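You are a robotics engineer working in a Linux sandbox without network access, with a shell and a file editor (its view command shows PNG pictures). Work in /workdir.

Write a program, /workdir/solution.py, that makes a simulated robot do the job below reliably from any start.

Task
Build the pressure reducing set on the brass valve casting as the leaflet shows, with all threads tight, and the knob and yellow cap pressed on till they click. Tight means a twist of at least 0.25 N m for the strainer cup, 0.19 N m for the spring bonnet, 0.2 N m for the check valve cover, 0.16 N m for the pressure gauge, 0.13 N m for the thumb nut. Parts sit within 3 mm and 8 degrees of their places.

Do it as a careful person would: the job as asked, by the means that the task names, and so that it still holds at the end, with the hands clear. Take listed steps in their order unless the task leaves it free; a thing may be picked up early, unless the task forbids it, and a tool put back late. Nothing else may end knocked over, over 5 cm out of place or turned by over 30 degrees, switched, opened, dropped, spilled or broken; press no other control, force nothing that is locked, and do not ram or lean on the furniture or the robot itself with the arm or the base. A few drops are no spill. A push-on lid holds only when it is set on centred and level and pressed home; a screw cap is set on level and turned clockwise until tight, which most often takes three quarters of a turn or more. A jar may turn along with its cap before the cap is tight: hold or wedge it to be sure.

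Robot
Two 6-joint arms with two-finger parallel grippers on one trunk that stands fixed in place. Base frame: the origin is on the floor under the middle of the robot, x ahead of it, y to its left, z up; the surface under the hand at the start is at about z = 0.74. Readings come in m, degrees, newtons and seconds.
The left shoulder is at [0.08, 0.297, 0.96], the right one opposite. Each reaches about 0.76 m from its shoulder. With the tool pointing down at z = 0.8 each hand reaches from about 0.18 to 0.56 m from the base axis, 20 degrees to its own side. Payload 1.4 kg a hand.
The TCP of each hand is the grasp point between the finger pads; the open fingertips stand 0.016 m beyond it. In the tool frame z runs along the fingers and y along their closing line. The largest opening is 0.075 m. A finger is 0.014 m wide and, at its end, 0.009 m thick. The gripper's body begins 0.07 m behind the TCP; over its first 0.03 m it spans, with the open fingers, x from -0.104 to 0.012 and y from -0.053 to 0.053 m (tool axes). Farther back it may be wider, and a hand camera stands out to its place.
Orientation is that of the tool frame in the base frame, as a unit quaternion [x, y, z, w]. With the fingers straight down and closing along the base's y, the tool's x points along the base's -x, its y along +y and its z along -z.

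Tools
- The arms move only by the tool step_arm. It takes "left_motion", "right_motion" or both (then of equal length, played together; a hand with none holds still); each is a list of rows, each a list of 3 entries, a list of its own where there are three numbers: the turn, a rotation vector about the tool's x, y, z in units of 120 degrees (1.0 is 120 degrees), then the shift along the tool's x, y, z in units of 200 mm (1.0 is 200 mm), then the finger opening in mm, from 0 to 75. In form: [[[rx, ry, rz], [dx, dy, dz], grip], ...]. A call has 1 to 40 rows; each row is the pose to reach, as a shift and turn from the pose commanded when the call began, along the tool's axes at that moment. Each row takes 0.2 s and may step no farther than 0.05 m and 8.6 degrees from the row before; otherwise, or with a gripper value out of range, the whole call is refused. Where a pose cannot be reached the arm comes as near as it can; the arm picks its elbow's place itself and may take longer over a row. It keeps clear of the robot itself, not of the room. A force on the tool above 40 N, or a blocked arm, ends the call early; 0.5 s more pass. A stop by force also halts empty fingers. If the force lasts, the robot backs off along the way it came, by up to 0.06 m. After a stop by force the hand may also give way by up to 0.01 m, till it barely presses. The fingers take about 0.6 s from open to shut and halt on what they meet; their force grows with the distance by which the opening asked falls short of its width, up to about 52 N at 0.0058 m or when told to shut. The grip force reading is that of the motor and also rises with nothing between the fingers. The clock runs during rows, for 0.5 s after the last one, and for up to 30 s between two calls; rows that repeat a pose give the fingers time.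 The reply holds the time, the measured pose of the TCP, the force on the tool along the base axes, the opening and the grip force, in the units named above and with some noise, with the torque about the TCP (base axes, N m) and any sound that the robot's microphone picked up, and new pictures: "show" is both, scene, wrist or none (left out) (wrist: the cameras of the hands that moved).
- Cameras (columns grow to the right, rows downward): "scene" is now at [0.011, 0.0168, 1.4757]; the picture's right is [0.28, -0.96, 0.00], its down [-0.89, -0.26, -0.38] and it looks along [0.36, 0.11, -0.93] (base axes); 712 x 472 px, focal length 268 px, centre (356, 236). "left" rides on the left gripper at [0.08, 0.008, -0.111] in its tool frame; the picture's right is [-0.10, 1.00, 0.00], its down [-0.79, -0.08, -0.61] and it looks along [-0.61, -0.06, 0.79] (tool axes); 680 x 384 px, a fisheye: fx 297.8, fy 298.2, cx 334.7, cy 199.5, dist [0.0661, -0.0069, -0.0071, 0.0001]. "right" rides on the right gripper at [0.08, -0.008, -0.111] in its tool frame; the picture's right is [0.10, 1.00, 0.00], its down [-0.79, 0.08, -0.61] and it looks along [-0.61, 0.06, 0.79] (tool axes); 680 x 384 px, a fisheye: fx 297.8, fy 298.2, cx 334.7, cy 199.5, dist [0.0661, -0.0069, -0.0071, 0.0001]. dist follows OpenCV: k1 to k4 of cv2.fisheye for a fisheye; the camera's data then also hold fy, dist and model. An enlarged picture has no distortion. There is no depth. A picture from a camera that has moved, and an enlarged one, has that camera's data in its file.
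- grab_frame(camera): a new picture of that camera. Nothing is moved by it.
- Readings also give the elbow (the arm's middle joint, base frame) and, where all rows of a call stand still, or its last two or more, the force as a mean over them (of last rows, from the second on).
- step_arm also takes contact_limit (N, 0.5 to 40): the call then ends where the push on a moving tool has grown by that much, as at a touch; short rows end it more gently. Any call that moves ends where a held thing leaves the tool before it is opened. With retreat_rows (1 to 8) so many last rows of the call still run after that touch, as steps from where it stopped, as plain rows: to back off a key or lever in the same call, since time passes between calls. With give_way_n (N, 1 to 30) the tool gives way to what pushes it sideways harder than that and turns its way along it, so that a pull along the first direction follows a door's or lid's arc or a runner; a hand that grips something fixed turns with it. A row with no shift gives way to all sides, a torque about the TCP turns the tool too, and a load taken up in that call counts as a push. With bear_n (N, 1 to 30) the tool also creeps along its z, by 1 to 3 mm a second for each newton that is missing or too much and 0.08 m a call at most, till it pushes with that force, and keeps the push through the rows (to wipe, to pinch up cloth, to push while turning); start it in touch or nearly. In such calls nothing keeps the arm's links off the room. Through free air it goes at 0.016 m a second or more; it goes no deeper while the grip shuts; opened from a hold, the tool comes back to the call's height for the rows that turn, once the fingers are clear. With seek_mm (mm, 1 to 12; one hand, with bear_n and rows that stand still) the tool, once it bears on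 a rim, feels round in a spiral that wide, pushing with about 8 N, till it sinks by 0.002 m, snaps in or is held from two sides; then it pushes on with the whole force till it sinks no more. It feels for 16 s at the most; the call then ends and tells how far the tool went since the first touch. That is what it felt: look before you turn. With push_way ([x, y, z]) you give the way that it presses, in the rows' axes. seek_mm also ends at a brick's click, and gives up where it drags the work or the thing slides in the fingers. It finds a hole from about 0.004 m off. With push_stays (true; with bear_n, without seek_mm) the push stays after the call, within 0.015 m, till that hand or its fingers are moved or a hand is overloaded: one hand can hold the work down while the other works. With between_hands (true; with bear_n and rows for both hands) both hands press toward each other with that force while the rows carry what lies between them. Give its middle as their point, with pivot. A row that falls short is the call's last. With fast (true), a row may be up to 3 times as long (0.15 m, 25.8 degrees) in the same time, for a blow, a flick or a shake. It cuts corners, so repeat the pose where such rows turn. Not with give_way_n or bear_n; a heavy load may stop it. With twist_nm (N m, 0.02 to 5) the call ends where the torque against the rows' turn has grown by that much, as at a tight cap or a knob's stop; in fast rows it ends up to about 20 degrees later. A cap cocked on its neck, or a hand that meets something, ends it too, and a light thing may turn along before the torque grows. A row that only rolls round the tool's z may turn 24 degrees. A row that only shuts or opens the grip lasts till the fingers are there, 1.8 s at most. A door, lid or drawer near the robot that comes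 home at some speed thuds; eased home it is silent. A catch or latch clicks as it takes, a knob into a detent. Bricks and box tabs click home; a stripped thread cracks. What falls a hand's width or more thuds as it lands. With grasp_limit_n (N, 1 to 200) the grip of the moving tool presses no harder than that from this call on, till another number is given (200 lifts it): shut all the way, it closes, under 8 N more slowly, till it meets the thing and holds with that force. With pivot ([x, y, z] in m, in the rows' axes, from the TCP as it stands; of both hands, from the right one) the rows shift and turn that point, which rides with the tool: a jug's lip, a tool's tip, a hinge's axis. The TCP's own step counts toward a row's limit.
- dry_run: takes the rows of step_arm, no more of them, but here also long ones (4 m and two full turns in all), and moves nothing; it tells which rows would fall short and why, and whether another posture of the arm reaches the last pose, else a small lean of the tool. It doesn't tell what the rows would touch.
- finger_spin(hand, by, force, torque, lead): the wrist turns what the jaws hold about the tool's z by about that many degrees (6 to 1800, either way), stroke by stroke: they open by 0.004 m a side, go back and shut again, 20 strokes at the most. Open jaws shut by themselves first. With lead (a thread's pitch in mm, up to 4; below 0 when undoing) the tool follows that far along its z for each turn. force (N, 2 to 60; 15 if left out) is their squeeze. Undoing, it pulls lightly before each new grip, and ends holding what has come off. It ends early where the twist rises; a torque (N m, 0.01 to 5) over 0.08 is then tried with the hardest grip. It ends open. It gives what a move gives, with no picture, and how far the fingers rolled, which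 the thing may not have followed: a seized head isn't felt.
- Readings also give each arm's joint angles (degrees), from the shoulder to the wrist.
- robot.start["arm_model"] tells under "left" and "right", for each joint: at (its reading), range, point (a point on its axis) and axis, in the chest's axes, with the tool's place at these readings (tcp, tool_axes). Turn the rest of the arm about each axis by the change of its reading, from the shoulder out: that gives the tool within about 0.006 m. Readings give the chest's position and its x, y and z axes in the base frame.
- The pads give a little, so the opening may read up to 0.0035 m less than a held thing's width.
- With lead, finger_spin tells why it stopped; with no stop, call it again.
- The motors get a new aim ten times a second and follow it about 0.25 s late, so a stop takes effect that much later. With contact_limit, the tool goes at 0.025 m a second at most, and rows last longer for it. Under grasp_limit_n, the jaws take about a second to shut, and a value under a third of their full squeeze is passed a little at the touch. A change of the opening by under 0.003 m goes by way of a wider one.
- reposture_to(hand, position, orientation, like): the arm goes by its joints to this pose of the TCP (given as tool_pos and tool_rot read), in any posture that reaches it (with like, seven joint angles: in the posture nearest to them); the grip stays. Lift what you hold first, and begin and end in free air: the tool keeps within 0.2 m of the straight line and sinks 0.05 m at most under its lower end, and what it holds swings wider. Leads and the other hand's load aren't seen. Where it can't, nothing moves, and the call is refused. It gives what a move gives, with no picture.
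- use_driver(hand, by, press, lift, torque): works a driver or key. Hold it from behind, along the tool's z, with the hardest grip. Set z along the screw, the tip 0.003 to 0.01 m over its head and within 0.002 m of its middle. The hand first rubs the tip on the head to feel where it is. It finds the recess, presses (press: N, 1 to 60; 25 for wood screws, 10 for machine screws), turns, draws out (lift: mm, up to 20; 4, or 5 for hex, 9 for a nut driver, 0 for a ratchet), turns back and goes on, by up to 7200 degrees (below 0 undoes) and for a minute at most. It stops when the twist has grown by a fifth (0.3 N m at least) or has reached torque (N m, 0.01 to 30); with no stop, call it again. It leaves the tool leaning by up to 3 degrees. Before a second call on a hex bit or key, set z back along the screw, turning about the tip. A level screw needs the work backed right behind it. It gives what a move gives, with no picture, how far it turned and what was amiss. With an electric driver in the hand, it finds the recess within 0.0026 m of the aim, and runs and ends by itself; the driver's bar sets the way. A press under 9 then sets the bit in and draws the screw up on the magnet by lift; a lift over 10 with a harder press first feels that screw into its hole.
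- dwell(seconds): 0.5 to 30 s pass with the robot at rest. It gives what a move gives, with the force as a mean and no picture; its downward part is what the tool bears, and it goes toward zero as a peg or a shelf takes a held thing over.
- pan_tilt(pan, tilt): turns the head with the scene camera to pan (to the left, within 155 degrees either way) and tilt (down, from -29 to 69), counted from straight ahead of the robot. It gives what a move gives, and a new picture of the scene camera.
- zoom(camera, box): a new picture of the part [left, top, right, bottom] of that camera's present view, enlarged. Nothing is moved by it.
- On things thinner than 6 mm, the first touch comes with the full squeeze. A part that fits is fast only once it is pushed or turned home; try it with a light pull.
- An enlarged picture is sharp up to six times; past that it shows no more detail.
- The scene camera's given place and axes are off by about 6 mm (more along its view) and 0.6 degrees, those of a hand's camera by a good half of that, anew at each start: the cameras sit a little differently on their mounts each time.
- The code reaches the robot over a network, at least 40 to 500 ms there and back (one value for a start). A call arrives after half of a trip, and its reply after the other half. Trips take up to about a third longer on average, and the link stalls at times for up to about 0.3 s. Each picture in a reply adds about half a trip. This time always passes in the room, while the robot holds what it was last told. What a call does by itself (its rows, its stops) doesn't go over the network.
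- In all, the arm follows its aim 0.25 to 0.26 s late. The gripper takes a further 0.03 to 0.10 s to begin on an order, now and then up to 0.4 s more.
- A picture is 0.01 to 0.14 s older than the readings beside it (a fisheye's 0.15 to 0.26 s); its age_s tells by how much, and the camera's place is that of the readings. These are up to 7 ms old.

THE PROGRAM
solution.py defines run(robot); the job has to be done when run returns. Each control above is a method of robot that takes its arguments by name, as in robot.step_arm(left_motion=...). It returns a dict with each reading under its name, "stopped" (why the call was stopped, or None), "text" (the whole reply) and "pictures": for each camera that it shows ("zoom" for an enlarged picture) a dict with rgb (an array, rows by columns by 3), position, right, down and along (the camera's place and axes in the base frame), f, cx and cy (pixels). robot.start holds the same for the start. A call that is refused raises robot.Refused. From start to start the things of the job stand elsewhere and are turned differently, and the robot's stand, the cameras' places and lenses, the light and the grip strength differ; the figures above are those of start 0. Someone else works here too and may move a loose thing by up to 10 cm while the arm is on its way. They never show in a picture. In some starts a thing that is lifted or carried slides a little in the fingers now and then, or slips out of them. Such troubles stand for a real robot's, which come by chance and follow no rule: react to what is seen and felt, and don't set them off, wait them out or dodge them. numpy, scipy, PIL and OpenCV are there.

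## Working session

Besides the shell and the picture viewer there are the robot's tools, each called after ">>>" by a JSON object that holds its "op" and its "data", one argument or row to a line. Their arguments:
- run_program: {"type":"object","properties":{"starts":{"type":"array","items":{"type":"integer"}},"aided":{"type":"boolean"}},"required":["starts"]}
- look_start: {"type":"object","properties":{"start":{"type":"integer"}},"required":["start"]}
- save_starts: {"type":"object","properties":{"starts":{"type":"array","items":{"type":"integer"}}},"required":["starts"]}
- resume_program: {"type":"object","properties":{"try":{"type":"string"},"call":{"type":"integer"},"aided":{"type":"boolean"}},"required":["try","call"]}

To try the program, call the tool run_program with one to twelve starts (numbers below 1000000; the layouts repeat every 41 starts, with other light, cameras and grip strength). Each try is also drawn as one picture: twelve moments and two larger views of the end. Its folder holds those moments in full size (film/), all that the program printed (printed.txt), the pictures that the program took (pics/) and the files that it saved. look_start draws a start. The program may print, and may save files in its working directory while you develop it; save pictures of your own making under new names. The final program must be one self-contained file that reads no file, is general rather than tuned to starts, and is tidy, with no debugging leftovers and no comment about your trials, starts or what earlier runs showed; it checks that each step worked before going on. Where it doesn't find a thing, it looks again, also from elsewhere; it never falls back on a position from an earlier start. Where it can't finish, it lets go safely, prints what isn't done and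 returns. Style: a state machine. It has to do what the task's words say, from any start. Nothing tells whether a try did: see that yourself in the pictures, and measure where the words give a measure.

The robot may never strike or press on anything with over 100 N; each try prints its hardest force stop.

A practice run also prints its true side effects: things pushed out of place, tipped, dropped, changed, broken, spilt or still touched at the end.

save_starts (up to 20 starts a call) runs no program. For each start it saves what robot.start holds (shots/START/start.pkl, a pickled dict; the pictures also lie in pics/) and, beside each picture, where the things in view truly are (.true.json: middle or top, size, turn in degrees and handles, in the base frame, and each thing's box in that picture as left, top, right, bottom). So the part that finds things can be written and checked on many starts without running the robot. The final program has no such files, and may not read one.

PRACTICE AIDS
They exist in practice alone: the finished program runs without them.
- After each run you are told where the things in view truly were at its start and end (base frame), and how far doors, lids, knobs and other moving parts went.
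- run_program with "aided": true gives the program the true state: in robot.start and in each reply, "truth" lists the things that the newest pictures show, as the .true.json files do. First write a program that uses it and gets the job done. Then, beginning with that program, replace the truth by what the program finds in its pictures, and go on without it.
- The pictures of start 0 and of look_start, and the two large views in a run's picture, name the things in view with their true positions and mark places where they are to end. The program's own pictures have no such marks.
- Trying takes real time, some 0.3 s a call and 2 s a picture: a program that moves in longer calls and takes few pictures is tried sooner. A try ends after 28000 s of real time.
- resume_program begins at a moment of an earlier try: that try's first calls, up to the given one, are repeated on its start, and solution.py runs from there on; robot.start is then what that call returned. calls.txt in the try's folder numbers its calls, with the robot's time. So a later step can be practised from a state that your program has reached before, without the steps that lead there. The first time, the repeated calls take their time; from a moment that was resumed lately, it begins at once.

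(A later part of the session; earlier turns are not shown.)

View /workdir/tmp/m.png

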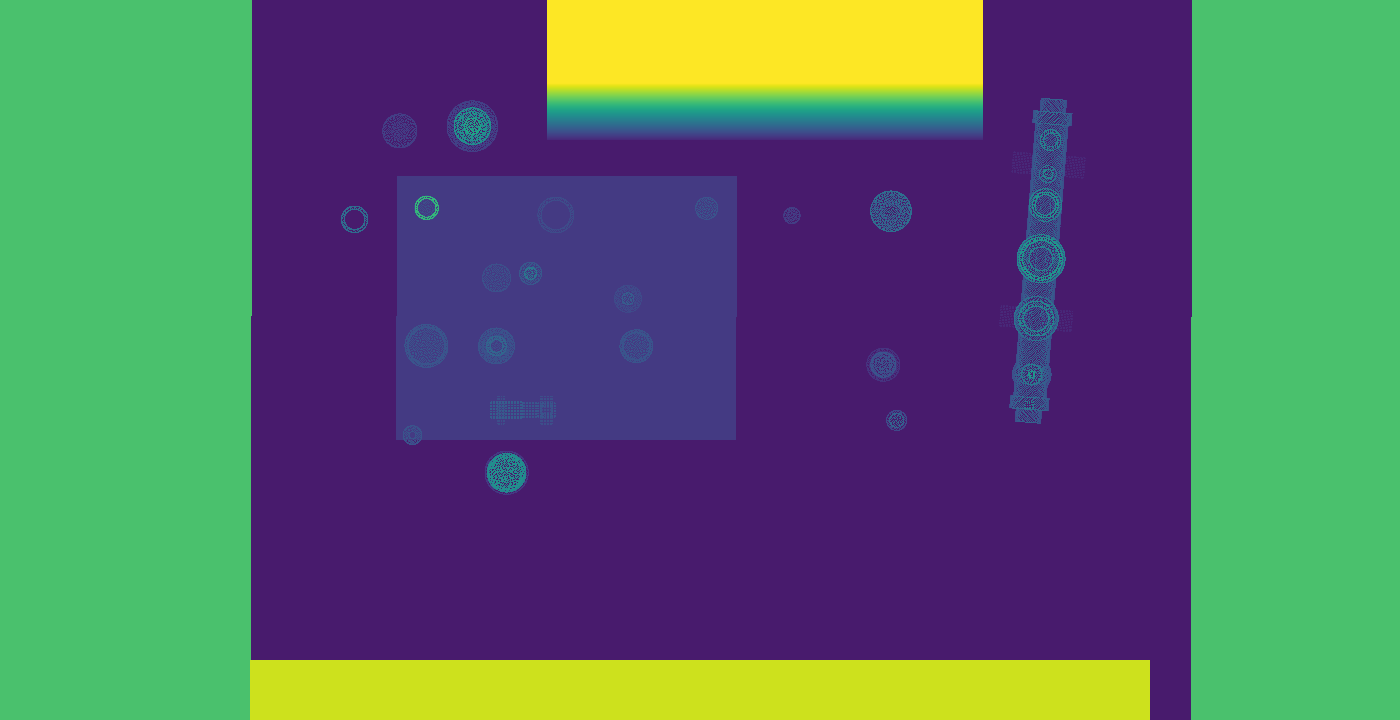

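```bash
cd /workdir; awk '/== check valve t/,/== check valve cover/' runs/031_start3/OUT.txt | grep -v "^Setback\|  scan" | cut -c1-210; echo; awk '/== stop lever t/,/== thumb nut/' runs/031_start17/OUT.txt | grep -v "^Setback\|  scan" | cut -c1-210; cat dev/v1.py
```

```text
== check valve t 1112
  look r check valve mat 1 c0.00 s0.10 s0.22 s0.34 [] moved None tilt None 90 n 916
!! fetch the check valve is not where it was seen t 1130 n 916 {'name': 'check valve', 'centre': [0.181, 0.297, 0.75], 'size': [0.02, 0.02, 0.036], 'yaw': 90.0, 'tilt': 90, 'foot_top_z': [0.74, 0.76]}
SURVEY t 1146 missing [] casting [ 314.61 -190.58] -84 sh 0.5 tilted {'check valve': 90} mem 345
  look l check valve mat 1 c0.00 s0.29 [] moved None tilt None 90 n 941
!! fetch the check valve is not where it was seen t 1159 n 941 {'name': 'check valve', 'centre': [0.181, 0.297, 0.75], 'size': [0.02, 0.02, 0.036], 'yaw': 90.0, 'tilt': 90, 'foot_top_z': [0.74, 0.76]}
SURVEY t 1176 missing [] casting [ 314.61 -190.58] -84 sh 0.5 tilted {'check valve': 75} mem 345
  look r check valve mat 1 c0.00 s0.00 s0.06 s0.05 [] moved None tilt None 90 n 977
!! fetch the check valve is not where it was seen t 1194 n 977 {'name': 'check valve', 'centre': [0.181, 0.297, 0.75], 'size': [0.02, 0.02, 0.036], 'yaw': 90.0, 'tilt': 90, 'foot_top_z': [0.74, 0.76]}
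SURVEY t 1208 missing [] casting [ 314.61 -190.59] -84 sh 0.5 tilted {'check valve': 90} mem 345
  look l check valve mat 1 c0.04 s0.40 [] moved None tilt None 90 n 1000
!! fetch the check valve is not where it was seen t 1220 n 1000 {'name': 'check valve', 'centre': [0.181, 0.297, 0.75], 'size': [0.02, 0.02, 0.036], 'yaw': 90.0, 'tilt': 90, 'foot_top_z': [0.74, 0.76]}
SURVEY t 1237 missing [] casting [ 314.61 -190.58] -84 sh 0.5 tilted {'check valve': 90} mem 345
  look l check valve mat 1 c0.00 s0.31 [0.24, 0.26] moved [ 18.99 -13.15   8.96] tilt 50 90 n 1025
!! fetch no way was found to take the check valve as it lay t 1250 n 1025 {'name': 'check valve', 'centre': [0.181, 0.297, 0.75], 'size': [0.02, 0.02, 0.036], 'yaw': 90.0, 'tilt': 90, 'foot_top_z': [0.74, 0.76]
SURVEY t 1268 missing [] casting [ 314.61 -190.58] -84 sh 0.5 tilted {'check valve': 50} mem 345
  look l check valve mat 1 c0.00 s0.37 [] moved None tilt None 90 n 1050
!! fetch the check valve is not where it was seen t 1281 n 1050 {'name': 'check valve', 'centre': [0.181, 0.297, 0.75], 'size': [0.02, 0.02, 0.036], 'yaw': 90.0, 'tilt': 90, 'foot_top_z': [0.74, 0.76]}
SKIPPED check valve
SURVEY t 1297 missing [] casting [ 314.61 -190.58] -84 sh 0.5 tilted {} mem 345
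== check valve cover t 1297

== stop lever t 1780
  look l stop lever mat 0 c0.51 [0.83] moved [-0.45 -0.22 -0.07] tilt 1 0 n 1376
    closed at [-0.29  0.54 -0.85]
  pick l stop lever c 3.8 lean 0 at [0.35 0.26] w 17/15.5 ok True t 1798
  put [ 0.43 -0.03  0.74] q 0
  look r stop lever mat 1 c0.43 s0.64 [0.76] moved [-3.11  1.17 -0.02] tilt 179 2 n 1412
  pick r stop lever c 0.8 lean 0 at [0.42 0.  ] w 17/32.9 ok False t 1814
  look r stop lever mat 1 c1.01 s0.99 [0.74] moved [ 0.6   0.31 -0.03] tilt 179 2 n 1418
    closed at [0.99 1.37 4.07]
  pick r stop lever c 9.6 lean -150 at [ 0.42 -0.  ] w 17/15.5 ok True t 1835
    held [0.73] d [1.55 0.38 0.58] axis [-32.68  -0.03]
  put [ 0.43 -0.12  0.8 ] q 1
  look l stop lever mat 1 c0.23 s0.01 [0.75] moved [ 0.12 -3.59 -0.12] tilt 91 90 n 1454
    closed at [-0.75  0.91 -0.44]
  pick l stop lever c 7.3 lean 42 at [ 0.43 -0.11] w 17/15.6 ok True t 1870
    held [0.7] d [-0.87  0.51 -1.94] axis [42.14  0.03]
  put [0.27 0.04 0.74] q 0
  look r stop lever mat 1 c0.68 s0.98 [0.82] moved [-1.63 -2.39 -0.04] tilt 179 180 n 1497
  pick r stop lever c 2.0 lean 0 at [0.29 0.07] w 17/24.5 ok False t 1896
  look l stop lever mat 1 c1.05 s1.07 [0.86] moved [ 0.19 -1.42 -0.  ] tilt 180 180 n 1505
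    closed at [ 0.33 -0.28  1.9 ]
  pick l stop lever c 11.7 lean -150 at [0.28 0.06] w 17/15.5 ok True t 1914
    held [0.8] d [-0.11  0.33  0.21] axis [-28.16  -0.04]
  put [0.38 0.   0.8 ] q 1
  look r stop lever mat 0 c0.00 s0.56 [0.58] moved [-23.33  34.66 -17.56] tilt 179 20 n 1537
  pick r stop lever c 7.6 lean 42 at [ 0.39 -0.01] w 17/32.5 ok False t 1936
  look r stop lever mat 1 c0.79 s0.81 [0.68] moved [-0.99  0.42  0.04] tilt 179 20 n 1542
!! fetch no way was found to take the stop lever as it lay t 1942 n 1542 {'name': 'stop lever', 'centre': [0.363, 0.054, 0.755], 'size': [0.065, 0.017, 0.012], 'yaw': 124.0, 'tilt': 20, 'foot_top_z': [0.738, 0.
SURVEY t 1957 missing ['stop lever'] casting [ 338.09 -159.94] 99 sh 0.48 tilted {} mem 353
  look r stop lever mat 1 c0.75 s0.80 [0.64] moved [-0.16 -0.36  0.03] tilt 179 20 n 1620
!! fetch no way was found to take the stop lever as it lay t 2032 n 1620 {'name': 'stop lever', 'centre': [0.363, 0.054, 0.755], 'size': [0.065, 0.017, 0.012], 'yaw': 124.0, 'tilt': 20, 'foot_top_z': [0.738, 0.
SURVEY t 2048 missing ['stop lever'] casting [ 338.15 -159.99] 99 sh 0.47 tilted {} mem 354
  look r stop lever mat 1 c0.71 s0.77 [0.66] moved [-0.38 -0.23  0.07] tilt 178 20 n 1698
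!! fetch no way was found to take the stop lever as it lay t 2121 n 1698 {'name': 'stop lever', 'centre': [0.363, 0.054, 0.755], 'size': [0.065, 0.017, 0.012], 'yaw': 124.0, 'tilt': 20, 'foot_top_z': [0.738, 0.
SURVEY t 2136 missing ['stop lever'] casting [ 338.14 -160.  ] 99 sh 0.47 tilted {} mem 354
  look r stop lever mat 1 c0.78 s0.80 [0.67] moved [-0.35 -0.03  0.04] tilt 179 20 n 1776
!! fetch no way was found to take the stop lever as it lay t 2209 n 1776 {'name': 'stop lever', 'centre': [0.363, 0.054, 0.755], 'size': [0.065, 0.017, 0.012], 'yaw': 124.0, 'tilt': 20, 'foot_top_z': [0.738, 0.
SURVEY t 2224 missing ['stop lever'] casting [ 338.14 -159.98] 99 sh 0.47 tilted {} mem 359
  look r stop lever mat 1 c0.69 s0.80 [0.67] moved [-0.23 -0.25  0.04] tilt 179 20 n 1854
!! fetch no way was found to take the stop lever as it lay t 2296 n 1854 {'name': 'stop lever', 'centre': [0.363, 0.054, 0.755], 'size': [0.065, 0.017, 0.012], 'yaw': 124.0, 'tilt': 20, 'foot_top_z': [0.738, 0.
SURVEY t 2311 missing ['stop lever'] casting [ 338.14 -160.  ] 99 sh 0.47 tilted {} mem 359
  look r stop lever mat 1 c0.83 s0.82 [0.64] moved [0.61 0.7  0.  ] tilt 179 20 n 1932
!! fetch no way was found to take the stop lever as it lay t 2383 n 1932 {'name': 'stop lever', 'centre': [0.363, 0.054, 0.755], 'size': [0.065, 0.017, 0.012], 'yaw': 124.0, 'tilt': 20, 'foot_top_z': [0.738, 0.
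SKIPPED stop lever
SURVEY t 2398 missing [] casting [ 338.13 -159.98] 99 sh 0.47 tilted {} mem 359
== thumb nut t 2398
exec(open('/workdir/dev/rp.py').read())
ims=[]
for a in sys.argv[1:]:
    f,n=a.split(':'); pm=picmap(f); n=max(k for k in pm if k<=int(n)); ims.append(label(fit(cv2.imread(pm[n])[:,:,::-1].copy(),600,339),f'{f} {n}'))
save('m',sheet(ims,2 if len(ims)<7 else 3))
```

```bash
cd /workdir && wc -l src/*.py && cat src/k_hands.py
```

```text
   257 src/a_geom.py
   208 src/b_bench.py
   325 src/c_arm.py
   254 src/d_shapes.py
   150 src/e_kit.py
    44 src/f_hand.py
   283 src/g_plan.py
    87 src/h_rig.py
   361 src/i_find.py
   285 src/j_scene.py
   394 src/k_hands.py
   255 src/l_fit.py
   166 src/m_job.py
  3069 total


# ---------------------------------------------------------------- taking and putting down

class Handling:
    """Carries parts about the bench; the part in a hand is kept in that hand's tool frame."""

    def __init__(self, rig, scene):
        self.rig, self.scene, self.right = rig, scene, rig.arms["right"]
        self.arm = self.kind = self.held = self.taken = None
        self.width, self.lie, self.spurned = 0.0, 0, []

    # ---- moving

    def carried(self):
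        return self.held.carried(*self.arm.pose)

    def holds(self, arm):
        return self.held is not None and arm is self.arm

    def bulk(self, arm):
        cloud = gripper_cloud(0, int(max(arm.width, arm.grip) / 5 + 1) * 5)[::3]
        return np.r_[cloud, self.held.skin(4 * MM)[0]] if self.holds(arm) else cloud

    def travel(self, arm, p, R, grip=None):
        """Rises, crosses above everything in the way, and comes down to a pose."""
        terrain, cloud, (start_p, start_R) = self.scene.terrain(), self.bulk(arm), arm.pose
        raised = min(start_p[2], p[2])

        def over(point, turn, z):
            return arm.solve_near(above(point, turn, max(z - point[2], 0)), turn)

        for _ in range(8):
            level = raised
            first, last = over(start_p, start_R, level), over(p, R, level)
            crossing = np.linspace(first, last, int(np.abs(last - first).max() / (6 * DEG)) + 2)
            points, turns = map(np.array, zip(*[arm.model.pose(q, arm.play) for q in crossing]))
            need = terrain.overlap(placed(cloud, points, turns), 16 * MM)
            if need.max() < 0:
                break
            raised = np.max((np.maximum(points[:, 2], level) + need)[need >= 0]) + 4 * MM
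        path = [over(start_p, start_R, z) for z in np.arange(start_p[2], level, 0.025)[1:]]
        path += [first, last] if level > start_p[2] else [last]
        self.follow(arm, path, fast=not self.holds(arm), grip=grip)
        if level > p[2]:
            self.follow(arm, [over(p, R, z) for z in np.linspace(level, p[2], int((level - p[2]) / 0.03) + 2)[1:]])

    def follow(self, arm, path, **options):
        """Follows a path through free air."""
        reply = arm.play_path(path, **options)
        if "left the tool" in (reply["stopped"] or ""):
            arm.rest()
            self.check_hold(arm)
            reply = arm.play_path(path[np.argmin(norm(np.array(path) - arm.q)):], **options)
        self.check_hold(arm)
        if reply["stopped"]:
            raise Trouble(f"the {arm.hand} arm was stopped: {reply['stopped']}")
        if np.abs(arm.q - path[-1]).max() > 9 * DEG:
            raise Trouble(f"the {arm.hand} arm fell short")

    def lost(self):
        return self.held is not None and self.arm.width < 4

    def check_hold(self, arm):
        if arm is self.arm and self.lost():
            self.held = None
            raise Trouble(f"the {self.kind.name} slipped out of the fingers")

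    def shift(self, arm, p, R, step=0.02):
        self.follow(arm, arm.line(p, R, step))

    def rise(self, arm, by):
        p, R = arm.pose
        self.follow(arm, [arm.solve_near(above(p, R, z), R) for z in np.linspace(0, by, int(by / 0.012) + 3)[1:]])

    def retire(self, hand):
        arm = self.rig.arms[hand]
        if norm(arm.pose[0] - HOME[hand]) > 0.03:
            self.travel(arm, HOME[hand], tool_turn(0))

    def make_way(self, hand, point):
        """Sends the other arm home if it is near where this hand is going."""
        other = "left" if hand == "right" else "right"
        there = self.rig.arms[other].pose[0]
        if norm((there - point)[:2]) < 0.36 or there[1] * SIDE[other] < 0.15:
            self.retire(other)

    def go_to(self, stance, height, grip=None):
        """Travels to above a stance; it stays spurned if that fails."""
        self.make_way(stance.arm.hand, stance.p)
        self.spurned.append(stance)
        self.travel(stance.arm, above(stance.p, stance.R, height), stance.R, grip)
        self.spurned.pop()

    def reachable(self, stances):
        """Those of the stances that the arm reaches, clear of the robot's own body, and that have not failed."""
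        shunned = [(stance, 0.03, 14 * DEG) for stance in self.spurned]
        for stance in stances:
            arm, p, R = stance.arm, stance.p, stance.R
            if any(other.arm is arm and norm(p - other.p) < shift and norm(rotvec(R @ other.R.T)) < turn
                   for other, shift, turn in shunned):
                continue
            near = p[0] < NEAR_BODY
            try:
                postures = [arm.solve_near(above(p, R, z) - AHEAD * 3 * MM, R)
                            for z in (np.linspace(0.13, 0, 11) if near else [0.07])]
                postures += [arm.solve(above(p, R, z), R) for z in (0.01, 0)]
            except Trouble:
                continue
            if near:
                self.make_way(arm.hand, p)
            if near and arm.blocked(postures).any():
                shunned.append((stance, 0.012, 5 * DEG))
            else:
                yield stance

    # ---- looking

    def survey(self):
        """Looks over the bench with the head, and with the hands for any part that the head does not see."""
        for hand in SIDE:
            self.retire(hand)
        self.scene.survey(*self.rig.head_views())

    def search(self):
        """Looks for the missing parts with the hands' cameras, first where the robot hides the bench."""
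        board = self.scene.board
        for x, y in itertools.product(np.arange(-0.15, 0.31, 0.15), np.arange(0.25, -0.6, -0.16)):
            if not self.scene.missing():
                break
            self.scene.ruled_out.clear()
            point = at_height(board.to_world([x, y, 0]), BOARD_Z)
            hand = "left" if point[1] > 0 else "right"
            arm, R = self.rig.arms[hand], tool_turn(90 * DEG * SIDE[hand] * np.sign(abs(point[1]) - 0.3))
            self.make_way(hand, point)
            self.travel(arm, np.array([np.clip(point[0], 0.3, 0.45), point[1], 0.93]), R, grip=OPEN)
            self.scene.look_round(arm, point)

    def look_from_aside(self, kind, liked):
        """Looks for a part from farther off, with nothing in the line of sight; rather with the liked arm."""
        target, terrain = self.scene.loose[kind.name].middle + UP * 5 * MM, self.scene.terrain(kind.name)
        options = []

        def crowding(arm, p, R):
            yield terrain.crowding(placed(gripper_cloud(0, 75), p - UP * 0.02, R)), Stance(arm, p, R, 0, OPEN)

        for arm, pitch, distance in itertools.product(self.rig.arms.values(), (0, 20, -20, -35), (0.12, 0.17)):
            R = np.array([tool_turn(yaw * DEG, pitch * DEG) for yaw in range(0, 360, 15)])
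            p = target - R[:, :, 2] * distance
            costs = strain(arm, p, R) + abs(pitch) / 20 + 20 * distance + 3 * (arm is not liked)
            costs += 12 * blocked_view(terrain, arm, p, R, target)
            options += [(cost, partial(crowding, arm, *pose)) for cost, *pose in zip(costs, p, R)]
        stance = next(self.reachable(best_first(options)), None)
        if stance:
            self.go_to(stance, 0, grip=OPEN)
        found = stance and self.scene.look_at(stance.arm, kind)
        if not found:
            self.scene.ruled_out.append(self.scene.loose.pop(kind.name))
            raise Trouble(f"the {kind.name} is not where it was seen")
        return found

    def look_at_held(self):
        """Finds how the part lies in the fingers; tells how well the picture bears that out."""
        arm, (p, R) = self.arm, self.arm.pose
        taken, fingers, fits = self.taken.carried(p, R), fingers_at(p, R, arm.width), []
        view = self.rig.hand_zoom(arm.hand, taken.middle, taken.size + 10 * MM)
        for slide, tilt in ((0, 0), (3, 0), (0, 8), (0, -8), (6, 0), (3, 16), (3, -16), (10, 0)):
            guess = self.taken.carried(p + R[:, 2] * slide * MM, R @ rot([0, tilt * DEG, 0]))
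            fits.append(refine(guess, [view], np.array([2, 0.3, 1.5]) * MM, [0.01, 0.06, 0.01],
                               (3, 2, 1, 0.6, 0.4), fingers, R))
            if fits[-1][1] > max(0.45, 0.8 * self.kind.plain):
                break
        part, share = max(fits, key=lambda fit: fit[1] + 0.05 * (fit is fits[0]))
        sight, sunk = part.middle - view.p, (part.middle - taken.middle) @ R[:, 2]
        drift = sight / (sight @ R[:, 2]) * np.clip(sunk, -2 * MM, 1.5 * MM)
        self.held = Solid(part.shape, part.p - drift, part.R).relative(p, R)
        return share

    # ---- planning

    def final_grasp(self, kind):
        """A grasp by which the right hand can fit the part, if there is one as it stands."""
        part = self.scene.loose[kind.name]
        if part.axis[2] < np.cos(6 * DEG):
            return None
        search = GraspSearch(kind, part, self.scene.terrain(kind.name))
        return next(self.reachable(search.for_fitting(self.right, Site(self.scene, kind).best_hold())), None)

    def plan_transfer(self, kind, terrain):
        """A grasp that leaves the part better to take: more upright, freer or nearer.

        Gives the grasp and the lie in which the part is then to rest, or None.
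        """
        part = self.scene.loose[kind.name]
        search, spots = GraspSearch(kind, part, terrain), self.scene.free_spots(terrain)
        for lie in range(np.argmin([abs(tilt - angle_between(part.axis, UP)) for tilt, _ in kind.lies]) + 1):
            grasps, hopeless = search.for_turning(self.rig.arms.values(), lie), set()
            for grasp in self.reachable(g for g in grasps if (g.arm, g.lean) not in hopeless):
                held = part.relative(grasp.p, grasp.R)
                if next(best_first(places(kind, grasp.arm, held, grasp.width, lie, terrain, spots)), None):
                    return grasp, lie
                hopeless.add((grasp.arm, grasp.lean))
        return None

    def best_place(self):
        """Where to put down the part in the hand, so that it is good to take from there."""
        kind, terrain, hold = self.kind, self.scene.terrain(), Site(self.scene, self.kind).best_hold()

        def afterwards(p, R):
            return 0 if kind.round else np.minimum(strain(self.right, p - R @ hold.R.T @ hold.p, R @ hold.R.T), 10)

        def next_cost(place):
            part = self.scene.settled(kind, self.held.carried(place.p, place.R), self.lie)
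            search, arms = GraspSearch(kind, part, terrain), self.rig.arms.values()
            ways = [search.for_turning(arms, lie) for lie in range(self.lie)] or [search.for_fitting(self.right, hold)]
            return min([30] + [grasp.cost for way in ways for grasp in itertools.islice(way, 1)])

        options = best_first(places(kind, self.arm, self.held, self.width, self.lie, terrain,
                                    self.scene.free_spots(terrain), afterwards))
        rated = []
        for place in itertools.islice(options, 60):
            if len(rated) > 8 and place.cost + (8 if self.lie else 1) > min(rated, key=lambda pair: pair[0])[0]:
                break
            rated.append((place.cost + next_cost(place), place))
        return next(self.reachable(itertools.chain(best_first(rated, 99), options)), None)

    # ---- doing

    def pick(self, kind, grasp):
        """Takes a part; gives False where it lies so otherwise than thought that a new plan is needed."""
        arm, part = grasp.arm, self.scene.loose[kind.name]
        height = self.clearance(part, grasp.p) + 22 * MM
        self.go_to(grasp, height, grasp.opening)
        found = self.scene.look_at(arm, kind)
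        if not found:
            found = self.look_from_aside(kind, arm)
            self.go_to(grasp, height, grasp.opening)
            self.rig.hand_view(arm.hand)
        if kind.round:
            found = Solid(found.shape, found.p, rot_between(part.axis, found.axis) @ part.R)
        if norm(found.middle - part.middle) > 7 * MM or norm(rotvec(found.R @ part.R.T)) > 12 * DEG:
            return False
        p, R = found.at(part.local(grasp.p)), found.R @ part.R.T @ grasp.R
        self.spurned.append(grasp)
        self.close_on(kind, found, Stance(arm, p, R, grasp.width, grasp.opening))
        self.spurned.pop()
        del self.scene.loose[kind.name]
        self.follow(arm, [arm.solve_near(above(p, R, z), R) for z in (0.008, 0.018, 0.03)])
        return True

    @staticmethod
    def clearance(part, p):
        """How far the hand must rise from a point for its fingertips to clear a part."""
        return max(part.skin(3 * MM)[0][:, 2].max() + FINGERTIP - p[2], 0)

    def close_on(self, kind, part, grasp):
        """Comes down from just above a part and grips it; a thin one a little deeper."""
        arm, R, height = grasp.arm, grasp.R, self.clearance(part, grasp.p)
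        p = grasp.p - UP * 1.5 * MM * (kind.height < 5 * MM)
        arm.creep(arm.solve_near(above(p, R, height + 6 * MM), R))
        if height > 8 * MM:
            self.shift(arm, above(p, R, 6 * MM), R, 0.012)
        arm.approach(above(p, R, 2.5 * MM), R, (1, 1, 2.5))
        arm.approach(p, R, (2, 2, 1.5))
        if norm(arm.pose[0] - p) > 5 * MM:
            raise Trouble(f"the fingers did not get down to the {kind.name}")
        arm.relax()
        arm.stay(grip=0)
        if not -4.5 < arm.width - grasp.width < 3:
            arm.stay(grip=max(grasp.opening, arm.width + 6))
            raise Trouble(f"the fingers did not close on the {kind.name} as they should")
        self.arm, self.kind, self.width, self.lie = arm, kind, grasp.width, 0
        held = part.relative(*arm.pose)
        held.p[1] -= held.at(part.local(p))[1]
        if abs(held.axis[1]) < 0.7:
            held = held.turned(held.middle, rot_between(held.axis, unit(held.axis * [1, 0, 1])))
        self.held = self.taken = held

    def pivoted(self):
        """Whether a part held aslant is seen to have turned in the fingers."""
        was = self.held
        if abs(was.axis[0]) > 0.17 and self.look_at_held() > 0.4 and angle_between(was.axis, self.held.axis) > 6 * DEG:
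            return True
        self.held = was
        return False

    def put_down(self):
        arm, kind = self.arm, self.kind
        for again in (False, True):
            place = self.best_place()
            if not place:
                raise Trouble(f"no place was found for the {kind.name}")
            self.go_to(place, 0.025)
            self.rig.hand_view(arm.hand)
            if again or not self.pivoted():
                break
        self.shift(arm, place.p + UP * 5 * MM, place.R)
        arm.move(place.p - UP * 5 * MM, place.R, step=0.004, contact_limit=5)
        self.check_hold(arm)
        part = self.carried()
        self.scene.loose[kind.name] = self.scene.settled(kind, part, self.lie)
        self.scene.used.append(self.scene.loose[kind.name].middle)
        self.release(place.opening, part.skin(3 * MM)[0][:, 2].max())

    def release(self, opening, top):
        """Opens the fingers, but not so far that they wedge, and lifts them clear of a height."""
        self.arm.stay(2, grip=opening)
        if self.arm.width < opening - 2.5:
            self.arm.stay(grip=max(self.arm.width - 2, self.width + 1))
        self.held = None
        self.rise(self.arm, max(top + FINGERTIP - self.arm.pose[0][2], 0) + 0.02)

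    def hemming(self, kind):
        """The loose parts that stand where the gripper would take this one if it lay alone."""
        scene = self.scene
        others = {name: part for name, part in scene.loose.items() if name != kind.name}
        plan = self.plan_transfer(kind, Terrain(scene.floor, [scene.casting, *scene.built()]))
        if plan:
            cloud = placed(gripper_cloud(plan[0].width, plan[0].opening), plan[0].p, plan[0].R)
            for name in sorted(others, key=lambda name: others[name].distance(cloud).min()):
                if Terrain(np.float32(0), [others[name]]).overlap(cloud, 6 * MM) > 0:
                    yield KINDS[name]

    def transfer(self, kind):
        """Moves a part to a better place; where others hem it in, moves one of them instead."""
        for moved in itertools.chain([kind], self.hemming(kind)):
            plan = self.plan_transfer(moved, self.scene.terrain(moved.name))
            if plan:
                if self.pick(moved, plan[0]):
                    self.lie = plan[1]
                    self.put_down()
                return
        self.spurned.clear()
        if self.scene.casting.distance(self.look_from_aside(kind, self.right).skin(3 * MM)[0]).min() < 15 * MM:
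            self.push_casting(self.scene.loose[kind.name])
        raise Trouble(f"no way was found to take the {kind.name} as it lay")

    # ---- moving the casting

    def drag(self, arm, R, shift):
        """Moves the tool level by so much against the casting's friction."""
        start, pull = arm.pose[0], np.zeros(3)
        for _ in range(14):
            gap = (start + shift - arm.pose[0]) * [1, 1, 0]
            if gap @ unit(shift) < 3 * MM or norm(pull) > norm(shift) + 0.05:
                break
            pull += unit(gap) * min(0.7 * norm(gap), 0.012)
            if arm.play_path([arm.solve_near(start + pull, R)])["stopped"]:
                break
        arm.relax()
        self.scene.casting = Solid(CASTING, self.scene.casting.p + (arm.pose[0] - start) * [1, 1, 0], self.scene.casting.R)

    def slide_casting(self, shift):
        """Takes the bare casting by its middle boss and slides it over the mat."""
        arm, scene, terrain = self.right, self.scene, self.scene.terrain()
        boss = np.array([PORTS["reducer"] * MM, 0, 38 * MM + FINGERTIP])
        p, R = scene.casting.at(boss), scene.casting.R @ np.array([tool_turn(yaw * DEG) for yaw in range(0, 360, 10)])
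        costs = strain(arm, p, R) + strain(arm, p + shift, R) + 12 * np.abs(R[:, :, 1] @ scene.casting.R[:, 0])
        costs += [terrain.crowding(placed(gripper_cloud(62, 62), p, turn)) for turn in R]
        grasps = best_first((cost, Stance(arm, p, turn, 48, 62)) for cost, turn in zip(costs, R))
        grasp = next(self.reachable(grasps), None)
        if not grasp:
            raise Trouble("no way was found to take the casting")
        self.go_to(grasp, 0.055, grasp.opening)
        scene.look_at_casting(arm, self.rig.hand_view("right")[0], p, [])
        self.shift(arm, scene.casting.at(boss), grasp.R, 0.012)
        arm.stay(grip=0)
        self.drag(arm, grasp.R, shift)
        arm.stay(2, grip=grasp.opening + 6)
        self.rise(arm, 0.06)

    def push_casting(self, part):
        """Pushes the casting away from a part that lies against it, with the shut fingers."""
        casting, terrain, options = self.scene.casting, self.scene.terrain(), []
        along, side, _ = casting.local(part.middle)
        way = -np.sign(side) * casting.R[:, 1]

        def crowding(arm, p, R):
            cloud = placed(gripper_cloud(0, 0), p + np.outer([-0.005, 0.005], way), R).reshape(-1, 3)
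            yield terrain.crowding(cloud), Stance(arm, p, R, 0, 0)

        for arm, station, pitch in itertools.product(self.rig.arms.values(), np.arange(-0.15, 0.151, 0.01), (0, 20, -20)):
            R = np.array([tool_turn(yaw * DEG, pitch * DEG) for yaw in range(0, 360, 15)])
            p = casting.at([station, np.sign(side) * 0.036, 0.014]) - R[:, :, 2] * FINGERTIP
            costs = strain(arm, p, R) + strain(arm, p + 0.06 * way, R) + abs(station - along) / 0.01 + abs(pitch) / 20
            options += [(cost, partial(crowding, arm, *pose)) for cost, *pose in zip(costs, p, R)]
        stance = next(self.reachable(best_first(options, 20)), None)
        if stance:
            self.go_to(stance, 0.09, grip=0)
            self.rig.hand_view(stance.arm.hand)
            self.shift(stance.arm, stance.p, stance.R, 0.012)
            self.drag(stance.arm, stance.R, 0.04 * way)
            self.shift(stance.arm, stance.arm.pose[0] - 8 * MM * way, stance.R)
            self.rise(stance.arm, 0.1)
```

```bash
cd /workdir && cat src/l_fit.py src/m_job.py
```

```text
# ---------------------------------------------------------------- fitting parts to the casting

class Fitting:
    """Sets a part in its place with the right hand, and makes it fast."""

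    SHIFTS = np.array([0, -0.9, 0.9, 0, 0, 0]) * MM

    def __init__(self, hands, kind):
        self.hands, self.rig, self.scene, self.arm, self.kind = hands, hands.rig, hands.scene, hands.right, kind
        self.site = self.R = self.offset = self.yaw = self.on = self.back = None
        self.arrived = self.engaged = self.fast = self.sought = False
        self.screwed, self.tries, self.retakes = 0.0, 0, 0

    def plan(self, held, width):
        self.site = Site(self.scene, self.kind)
        self.hands.make_way("right", self.site.at(0))
        cost, self.yaw, self.on, self.back = self.site.plan(held, width)
        if not np.isfinite(cost):
            raise Trouble(f"there is no room to fit the {self.kind.name}")
        self.align(held)

    def align(self, held):
        """Turns the tool so that the part stands upright; each try is aimed a little otherwise."""
        self.R = self.site.turn_for(held, self.yaw)
        self.offset = held.p + [self.kind.aside + self.SHIFTS[self.tries % len(self.SHIFTS)], 0, 0]

    def within_reach(self):
        """Cuts the tool's turns down to what the arm reaches; tells whether enough is left."""
        def reaches(turn):
            return all(self.arm.reaches(*self.pose(z, turn), 0.5 * DEG) for z in (self.kind.seat, self.kind.start))

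        self.on, self.back = ([0.0, *itertools.takewhile(reaches, np.linspace(0, end, int(abs(end) / 0.04) + 1))][-1]
                              for end in (self.on, self.back))
        return self.back - self.on > 24 * DEG if self.kind.fix == "screw" else self.arm.reaches(
            *self.pose(self.kind.start), 0.3 * DEG)

    def pose(self, z, turn=0.0):
        """The tool's pose with the part's foot at this height."""
        R = rot_z(turn) @ self.R
        return self.site.at(z) - R @ self.offset, R

    def foot(self):
        p, R = self.arm.pose
        return (p + R @ self.offset - self.site.at(0))[2]

    def look(self):
        """Finds the hand, the part in it and the port anew."""
        hands = self.hands
        wide = self.rig.hand_view("right")[0]
        if hands.look_at_held() < 0.15:
            raise Trouble(f"the {self.kind.name} does not lie right in the fingers")
        self.scene.look_at_casting(self.arm, wide, self.site.at(self.kind.mouth), [hands.carried()])
        self.align(hands.held)

    def run(self):
        """Fits the part that is in the hand."""
        self.plan(self.hands.held, self.hands.width)
        for _ in self.SHIFTS:
            self.hands.travel(self.arm, *self.pose(self.site.top + 16 * MM))
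            self.arrived, aimed = True, self.pose(0)[0]
            self.look()
            if norm(self.pose(0)[0] - aimed) > 10 * MM or not self.within_reach():
                self.plan(self.hands.held, self.hands.width)
            elif self.enter() and self.fasten():
                return self.let_go()
            else:
                self.withdraw()
        raise Trouble(f"the {self.kind.name} did not go in")

    def withdraw(self):
        self.screwed, self.engaged, self.fast = 0.0, False, False
        self.tries += 1
        self.arm.relax()
        self.hands.rise(self.arm, max(self.site.top + 16 * MM - self.foot(), 0))

    def retake(self, part):
        """Takes hold of a part that sits unfinished at its port, and works it home or fits it anew."""
        hands, kind, width = self.hands, self.kind, fitting_width(self.kind)
        p, R = self.pose((part.p - self.site.at(0))[2])
        hands.travel(self.arm, p + UP * (hands.clearance(part, p) + 15 * MM), R, grip=width + 10)
        self.rig.hand_view("right")
        hands.close_on(kind, part, Stance(self.arm, p, R, width, width + 10))
        self.scene.fitted.remove(kind.name)
        self.retakes += 1
        begun = (self.engaged or self.entered()) if kind.fix else self.retakes % 2 and self.sink(kind.start)
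        if begun and self.fasten():
            return self.let_go()
        self.withdraw()
        return self.run()

    # ---- setting in

    def line_up(self, z, lead):
        """Comes down to just above a height, with the part over the port's middle."""
        for within in np.array([0.7, 0.7, 0.8, 1.0, 1.2]) * MM:
            for height in np.arange(lead, 1.9 * MM, -2.5 * MM):
                self.arm.creep(self.arm.solve_near(*self.pose(z + height)))
            if norm((self.arm.pose[0] - self.pose(z)[0])[:2]) < within:
                break

    def sink(self, z):
        """Lowers the part in stages too short to press hard; tells whether it got there."""
        while self.foot() > z + 2 * MM:
            was = self.foot()
            goal = max(z - 1 * MM, was - 9 * MM)
            self.arm.move(*self.pose(goal), step=0.003)
            if was - self.foot() < 0.45 * (was - goal):
                return False
        return True

    def entered(self, share=0.4):
        self.hands.check_hold(self.arm)
        return self.foot() < self.kind.start + min(share * (self.kind.mouth - self.kind.start), 3 * MM)

    def enter(self):
        """Sets the part in, feeling for the way where it stalls; a flat ring, which that would cock, only at last."""
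        kind, top = self.kind, self.site.top
        flat = kind.height < 0.4 * kind.diameter
        self.arm.clicked = False
        self.line_up(top, 9.5 * MM)
        if top > kind.mouth + 10 * MM and self.sink(kind.mouth + 10 * MM):
            self.line_up(kind.mouth, 7 * MM)
        self.sink(kind.start)
        if not self.entered(0.15 if kind.fix == "screw" else 0.4) and (self.tries > 2 or not flat):
            self.arm.stay(3, bear_n=8, seek_mm=8, push_way=(-UP @ self.R).tolist())
        return self.entered() or self.arm.clicked or (kind.fix == "screw" and self.foot() < kind.mouth - 2.5 * MM)

    def let_go(self):
        kind, arm = self.kind, self.arm
        arm.relax()
        if not kind.fix and self.foot() < kind.start - 2 * MM:
            p, R = arm.pose
            arm.creep(arm.solve_near(p + UP * (kind.start - self.foot()), R))
        self.scene.fitted.append(kind.name)
        self.hands.release(self.hands.width + 7, TABLE_Z + max(kind.start + kind.height, self.site.top))

    # ---- making fast

    def fasten(self):
        self.engaged = True
        self.fast = {"screw": self.screw, "click": self.press, None: lambda: True}[self.kind.fix]()
        return self.fast

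    def press(self):
        for force in (9, 15, 22, 28):
            if not self.arm.clicked:
                self.arm.stay(6, bear_n=force)
        return self.arm.clicked

    def turned(self):
        turn = azimuth((self.arm.pose[1] @ self.R.T)[:, 0])
        middle = (self.on + self.back) / 2
        return middle + wrap(turn - middle)

    def stroke(self, last, z, step=7.5 * DEG, **options):
        """Turns the tool about the port; gives the clockwise turn made and whether it was stopped."""
        first = self.turned()
        turns = np.linspace(first, last, int(abs(last - first) / step) + 2)[1:]
        reply = self.arm.play_path([self.arm.solve(*self.pose(z, turn)) for turn in turns], **options)
        return first - self.turned(), bool(reply["stopped"])

    def regrip(self, turn, z):
        if self.arm.aim is None:
            self.arm.relax()
        self.arm.stay(grip=self.hands.width + 8)
        self.stroke(turn, z, 16 * DEG, fast=True)
        self.arm.approach(*self.pose(z, turn), (1, 1, 2.5))
        self.arm.stay(grip=0)
        self.hands.check_hold(self.arm)

    def screw(self):
        """Turns the part down its thread and tightens it; undoes it again where it jams early."""
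        kind, jams, stopped = self.kind, 0, False
        full = (kind.start - kind.seat) / kind.pitch * 2 * np.pi
        if not self.screwed and self.turned() - self.on < min(70 * DEG, (self.back - self.on) - 5 * DEG):
            self.stroke(self.back, kind.start, bear_n=4)
        while self.screwed < full + 600 * DEG:
            z = max(kind.start - kind.pitch * self.screwed / (2 * np.pi), kind.seat)
            before, left = self.screwed, full - 70 * DEG - self.screwed
            if self.screwed and self.turned() - self.on < 22 * DEG:
                self.regrip(self.back, z)
            if left > (180 if stopped else 15) * DEG:
                push = dict(bear_n=4) if self.screwed < 90 * DEG else {}
                made, stopped = self.stroke(max(self.on, self.turned() - left), z, twist_nm=0.24, **push)
                self.screwed += made
            elif self.tighten():
                return True
            else:
                stopped = False
            jams = jams + 1 if self.screwed - before < 10 * DEG else 0
            if jams > 2:
                self.unscrew(self.screwed + 180 * DEG, z)
                return False
        raise Trouble(f"the {kind.name} turns without getting tight")

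    def unscrew(self, angle, z):
        while angle > 0:
            if self.back - self.turned() < 22 * DEG:
                self.regrip(self.on, z)
            made = -self.stroke(self.back, z)[0]
            if made < 5 * DEG:
                raise Trouble(f"the {self.kind.name} is jammed")
            angle, z = angle - made, min(z + self.kind.pitch * made / (2 * np.pi), self.kind.start)

    def tighten(self):
        """Twists a short way by small steps, bearing down so that the casting stays put; tells whether it is tight."""
        arm, torque, readings, twist, effort = self.arm, self.kind.torque, [0.0], 0.0, 0
        arm.stay(6, bear_n=90 * torque)
        first = self.turned()
        while twist < torque + 0.25 and effort < 25 and self.turned() > self.on - 4 * DEG:
            free = len(readings) > 2 and readings[-1] < 0.16
            if free and first - self.turned() > 50 * DEG:
                break
            arm.twist((4 if free else 1.5) * DEG, bear_n=90 * torque)
            readings.append(arm.torque[2])
            twist, effort = max(np.mean(readings[-2:]), readings[-1] - 0.1), effort + (0.2 if free else 1)
        arm.relax()
        self.screwed += first - self.turned()
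        return twist > torque + (0.22 if effort < 25 else 0.12)

    # ---- checking

    def inspect(self, leeway=0.0):
        """With the empty hand above the port: the part as it is seen to sit there, or None."""
        arm, kind, site, scene = self.arm, self.kind, self.site, self.scene
        arm.stay(grip=OPEN)
        scene.look_at_casting(arm, self.rig.hand_view("right")[0], site.at(kind.mouth), [])
        view = self.rig.hand_zoom("right", site.part(kind.seat).middle, site.part(0).size + 15 * MM)
        others = [scene.casting, *scene.built(set(KINDS) - {kind.name}), *fingers_at(*arm.pose, arm.width)]
        needed = kind.plain - self.fast * (0.25 if kind.fix else leeway)
        level = [site.part(z) for z in np.arange(kind.seat, kind.mouth + 2 * MM, 3 * MM)]
        cocked = [part.turned(part.middle + UP * 10 * MM, rot(heading(way * DEG) * 13 * DEG))
                  for part in level[1:] for way in range(0, 360, 45) if kind.height < kind.diameter and not kind.fix]
        for guesses, shift, turn, reach, least in ((level, 0.4, 0.03, 1.5, needed), (cocked, 1, 0.08, 2, kind.plain)):
            fits = [refine(guess, [view], np.array([shift, shift, 2]) * MM, [turn, turn, 0.05], (reach, 1, 0.6), others)
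                    for guess in guesses]
            part, share = max(fits, key=lambda fit: fit[1] + 0.03 * (fit is fits[0]), default=(None, 0))
            if share > least:
                return part
        return None

    def inspect_again(self):
        """Comes back to the port, and looks from another side."""
        self.plan(Site(self.scene, self.kind).best_hold(), fitting_width(self.kind))
        self.within_reach()
        turn = np.clip(max(self.on, self.back, key=abs), -35 * DEG, 35 * DEG)
        height = self.hands.clearance(self.site.part(self.kind.mouth), self.pose(0)[0])
        self.hands.travel(self.arm, *self.pose(height + 15 * MM, turn), grip=OPEN)
        return self.inspect(0.2 if self.sought else 0.1)

    def is_done(self, part):
        return (part is not None and (self.fast or not self.kind.fix)
                and part.p[2] < self.site.at(self.kind.seat + 4 * MM)[2] and angle_between(part.axis, UP) < 6 * DEG)


# ---------------------------------------------------------------- the job

class Job:
    """The state machine: each state does one step and gives the state that follows."""

    SETBACKS, HANDLINGS = 7, 14

    def __init__(self, robot):
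        self.robot, self.rig = robot, Rig(robot)
        self.scene = self.hands = self.fitting = None
        self.todo, self.uncalibrated = list(KINDS.values()), list(SIDE)
        self.setbacks, self.handlings, self.slid, self.cleared = 0, 0, False, []

    def run(self):
        state = self.set_up
        while state:
            try:
                state = state()
            except (Trouble, self.robot.Refused) as trouble:
                state = self.after(state, trouble)
        print("Not done: " + ", ".join(kind.name for kind in self.todo) if self.todo else "The set is built.")

    def after(self, state, trouble):
        print(f"Setback in {state.__name__}: {trouble}")
        self.setbacks += 1
        if state == self.finish or self.setbacks > self.SETBACKS + 2:
            return None
        return self.finish if self.setbacks > self.SETBACKS else self.set_up if state == self.set_up else self.recover

    def set_up(self):
        views = self.rig.head_views()
        self.scene = Scene(self.rig)
        self.hands = Handling(self.rig, self.scene)
        self.scene.survey(*views)
        while self.uncalibrated:
            self.rig.calibrate(self.uncalibrated[0])
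            del self.uncalibrated[0]
        self.hands.search()
        return self.choose

    def choose(self):
        if not self.todo:
            return self.finish
        if not self.scene.fitted and not self.slid and self.scene.casting_shift() is not None:
            return self.place_casting
        if self.todo[0].name in self.scene.fitted:
            return self.revisit
        if self.endangered():
            return self.clear_away
        return self.fetch if self.todo[0].name in self.scene.loose else self.find

    def place_casting(self):
        scene, shift = self.scene, self.scene.casting_shift()
        scene.reserved = [Solid(CASTING, scene.casting.p + shift, scene.casting.R)]
        for name in scene.in_the_way(shift)[:1]:
            self.count_handling()
            self.hands.transfer(KINDS[name])
            return self.choose
        scene.reserved, self.slid = [], True
        self.hands.slide_casting(shift)
        self.hands.survey()
        return self.choose

    def endangered(self):
        """The parts for later that the casting could pen in, as it turns a little under the work."""
        return [name for name in self.scene.in_the_way(np.zeros(3), 0.025)
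                if self.cleared.count(name) < 2 and name != self.todo[0].name]

    def clear_away(self):
        name = self.endangered()[0]
        self.cleared.append(name)
        self.hands.transfer(KINDS[name])
        return self.choose

    def find(self):
        self.hands.survey()
        self.hands.search()
        if self.todo[0] in self.scene.missing():
            raise Trouble(f"the {self.todo[0].name} was not found")
        return self.choose

    def count_handling(self):
        self.handlings += 1
        if self.handlings > self.HANDLINGS:
            raise Trouble(f"the {self.todo[0].name} was handled often, to no avail")

    def fetch(self):
        kind = self.todo[0]
        self.count_handling()
        grasp = self.hands.final_grasp(kind)
        if grasp:
            return self.fit if self.hands.pick(kind, grasp) else self.choose
        self.hands.transfer(kind)
        return self.choose

    def fit(self):
        self.fitting = Fitting(self.hands, self.todo[0])
        self.fitting.run()
        return self.check

    def check(self):
        if not self.fitting.is_done(self.fitting.inspect()):
            raise Trouble(f"the {self.todo[0].name} is not seen to be in its place")
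        return self.advance

    def revisit(self):
        """Looks at a part that may have been left at its port, and deals with what is found.

        One that is not seen there is first sought on the bench, and then felt for at the port.
        """
        self.count_handling()
        fitting, kind = self.fitting, self.todo[0]
        part = fitting.inspect_again()
        if fitting.is_done(part):
            return self.advance
        fitting.sought = not (part or fitting.sought)
        if fitting.sought:
            self.scene.fitted.remove(kind.name)
            fitting.engaged = False
            return self.find
        fitting.retake(part or fitting.site.part(kind.start))
        return self.check

    def advance(self):
        del self.todo[0]
        self.hands.spurned.clear()
        self.scene.ruled_out.clear()
        self.scene.used.clear()
        self.fitting, self.setbacks, self.handlings = None, 0, 0
        return self.choose

    def make_safe(self):
        """Leaves both hands empty and raised."""
        hands, fitting = self.hands, self.fitting
        if hands.lost():
            hands.held = None
        if hands.held and fitting and fitting.engaged:
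            fitting.let_go()
        for arm in self.rig.arms.values():
            if arm.pose[0][2] < 0.92:
                arm.relax()
                if not hands.holds(arm) and arm.grip < arm.width:
                    arm.stay(grip=arm.width + 8)
                hands.rise(arm, 0.93 - arm.pose[0][2])
        if hands.held:
            self.fitting = None
            hands.put_down()

    def recover(self):
        """Gets clear; a part that left the fingers over its port is looked for there first."""
        self.make_safe()
        if self.fitting and self.fitting.arrived and self.fitting.kind in self.scene.missing():
            self.scene.fitted.append(self.fitting.kind.name)
        return self.find

    def finish(self):
        if self.hands and self.scene.casting:
            self.make_safe()
            for hand in SIDE:
                self.hands.retire(hand)


def run(robot):
    Job(robot).run()
```

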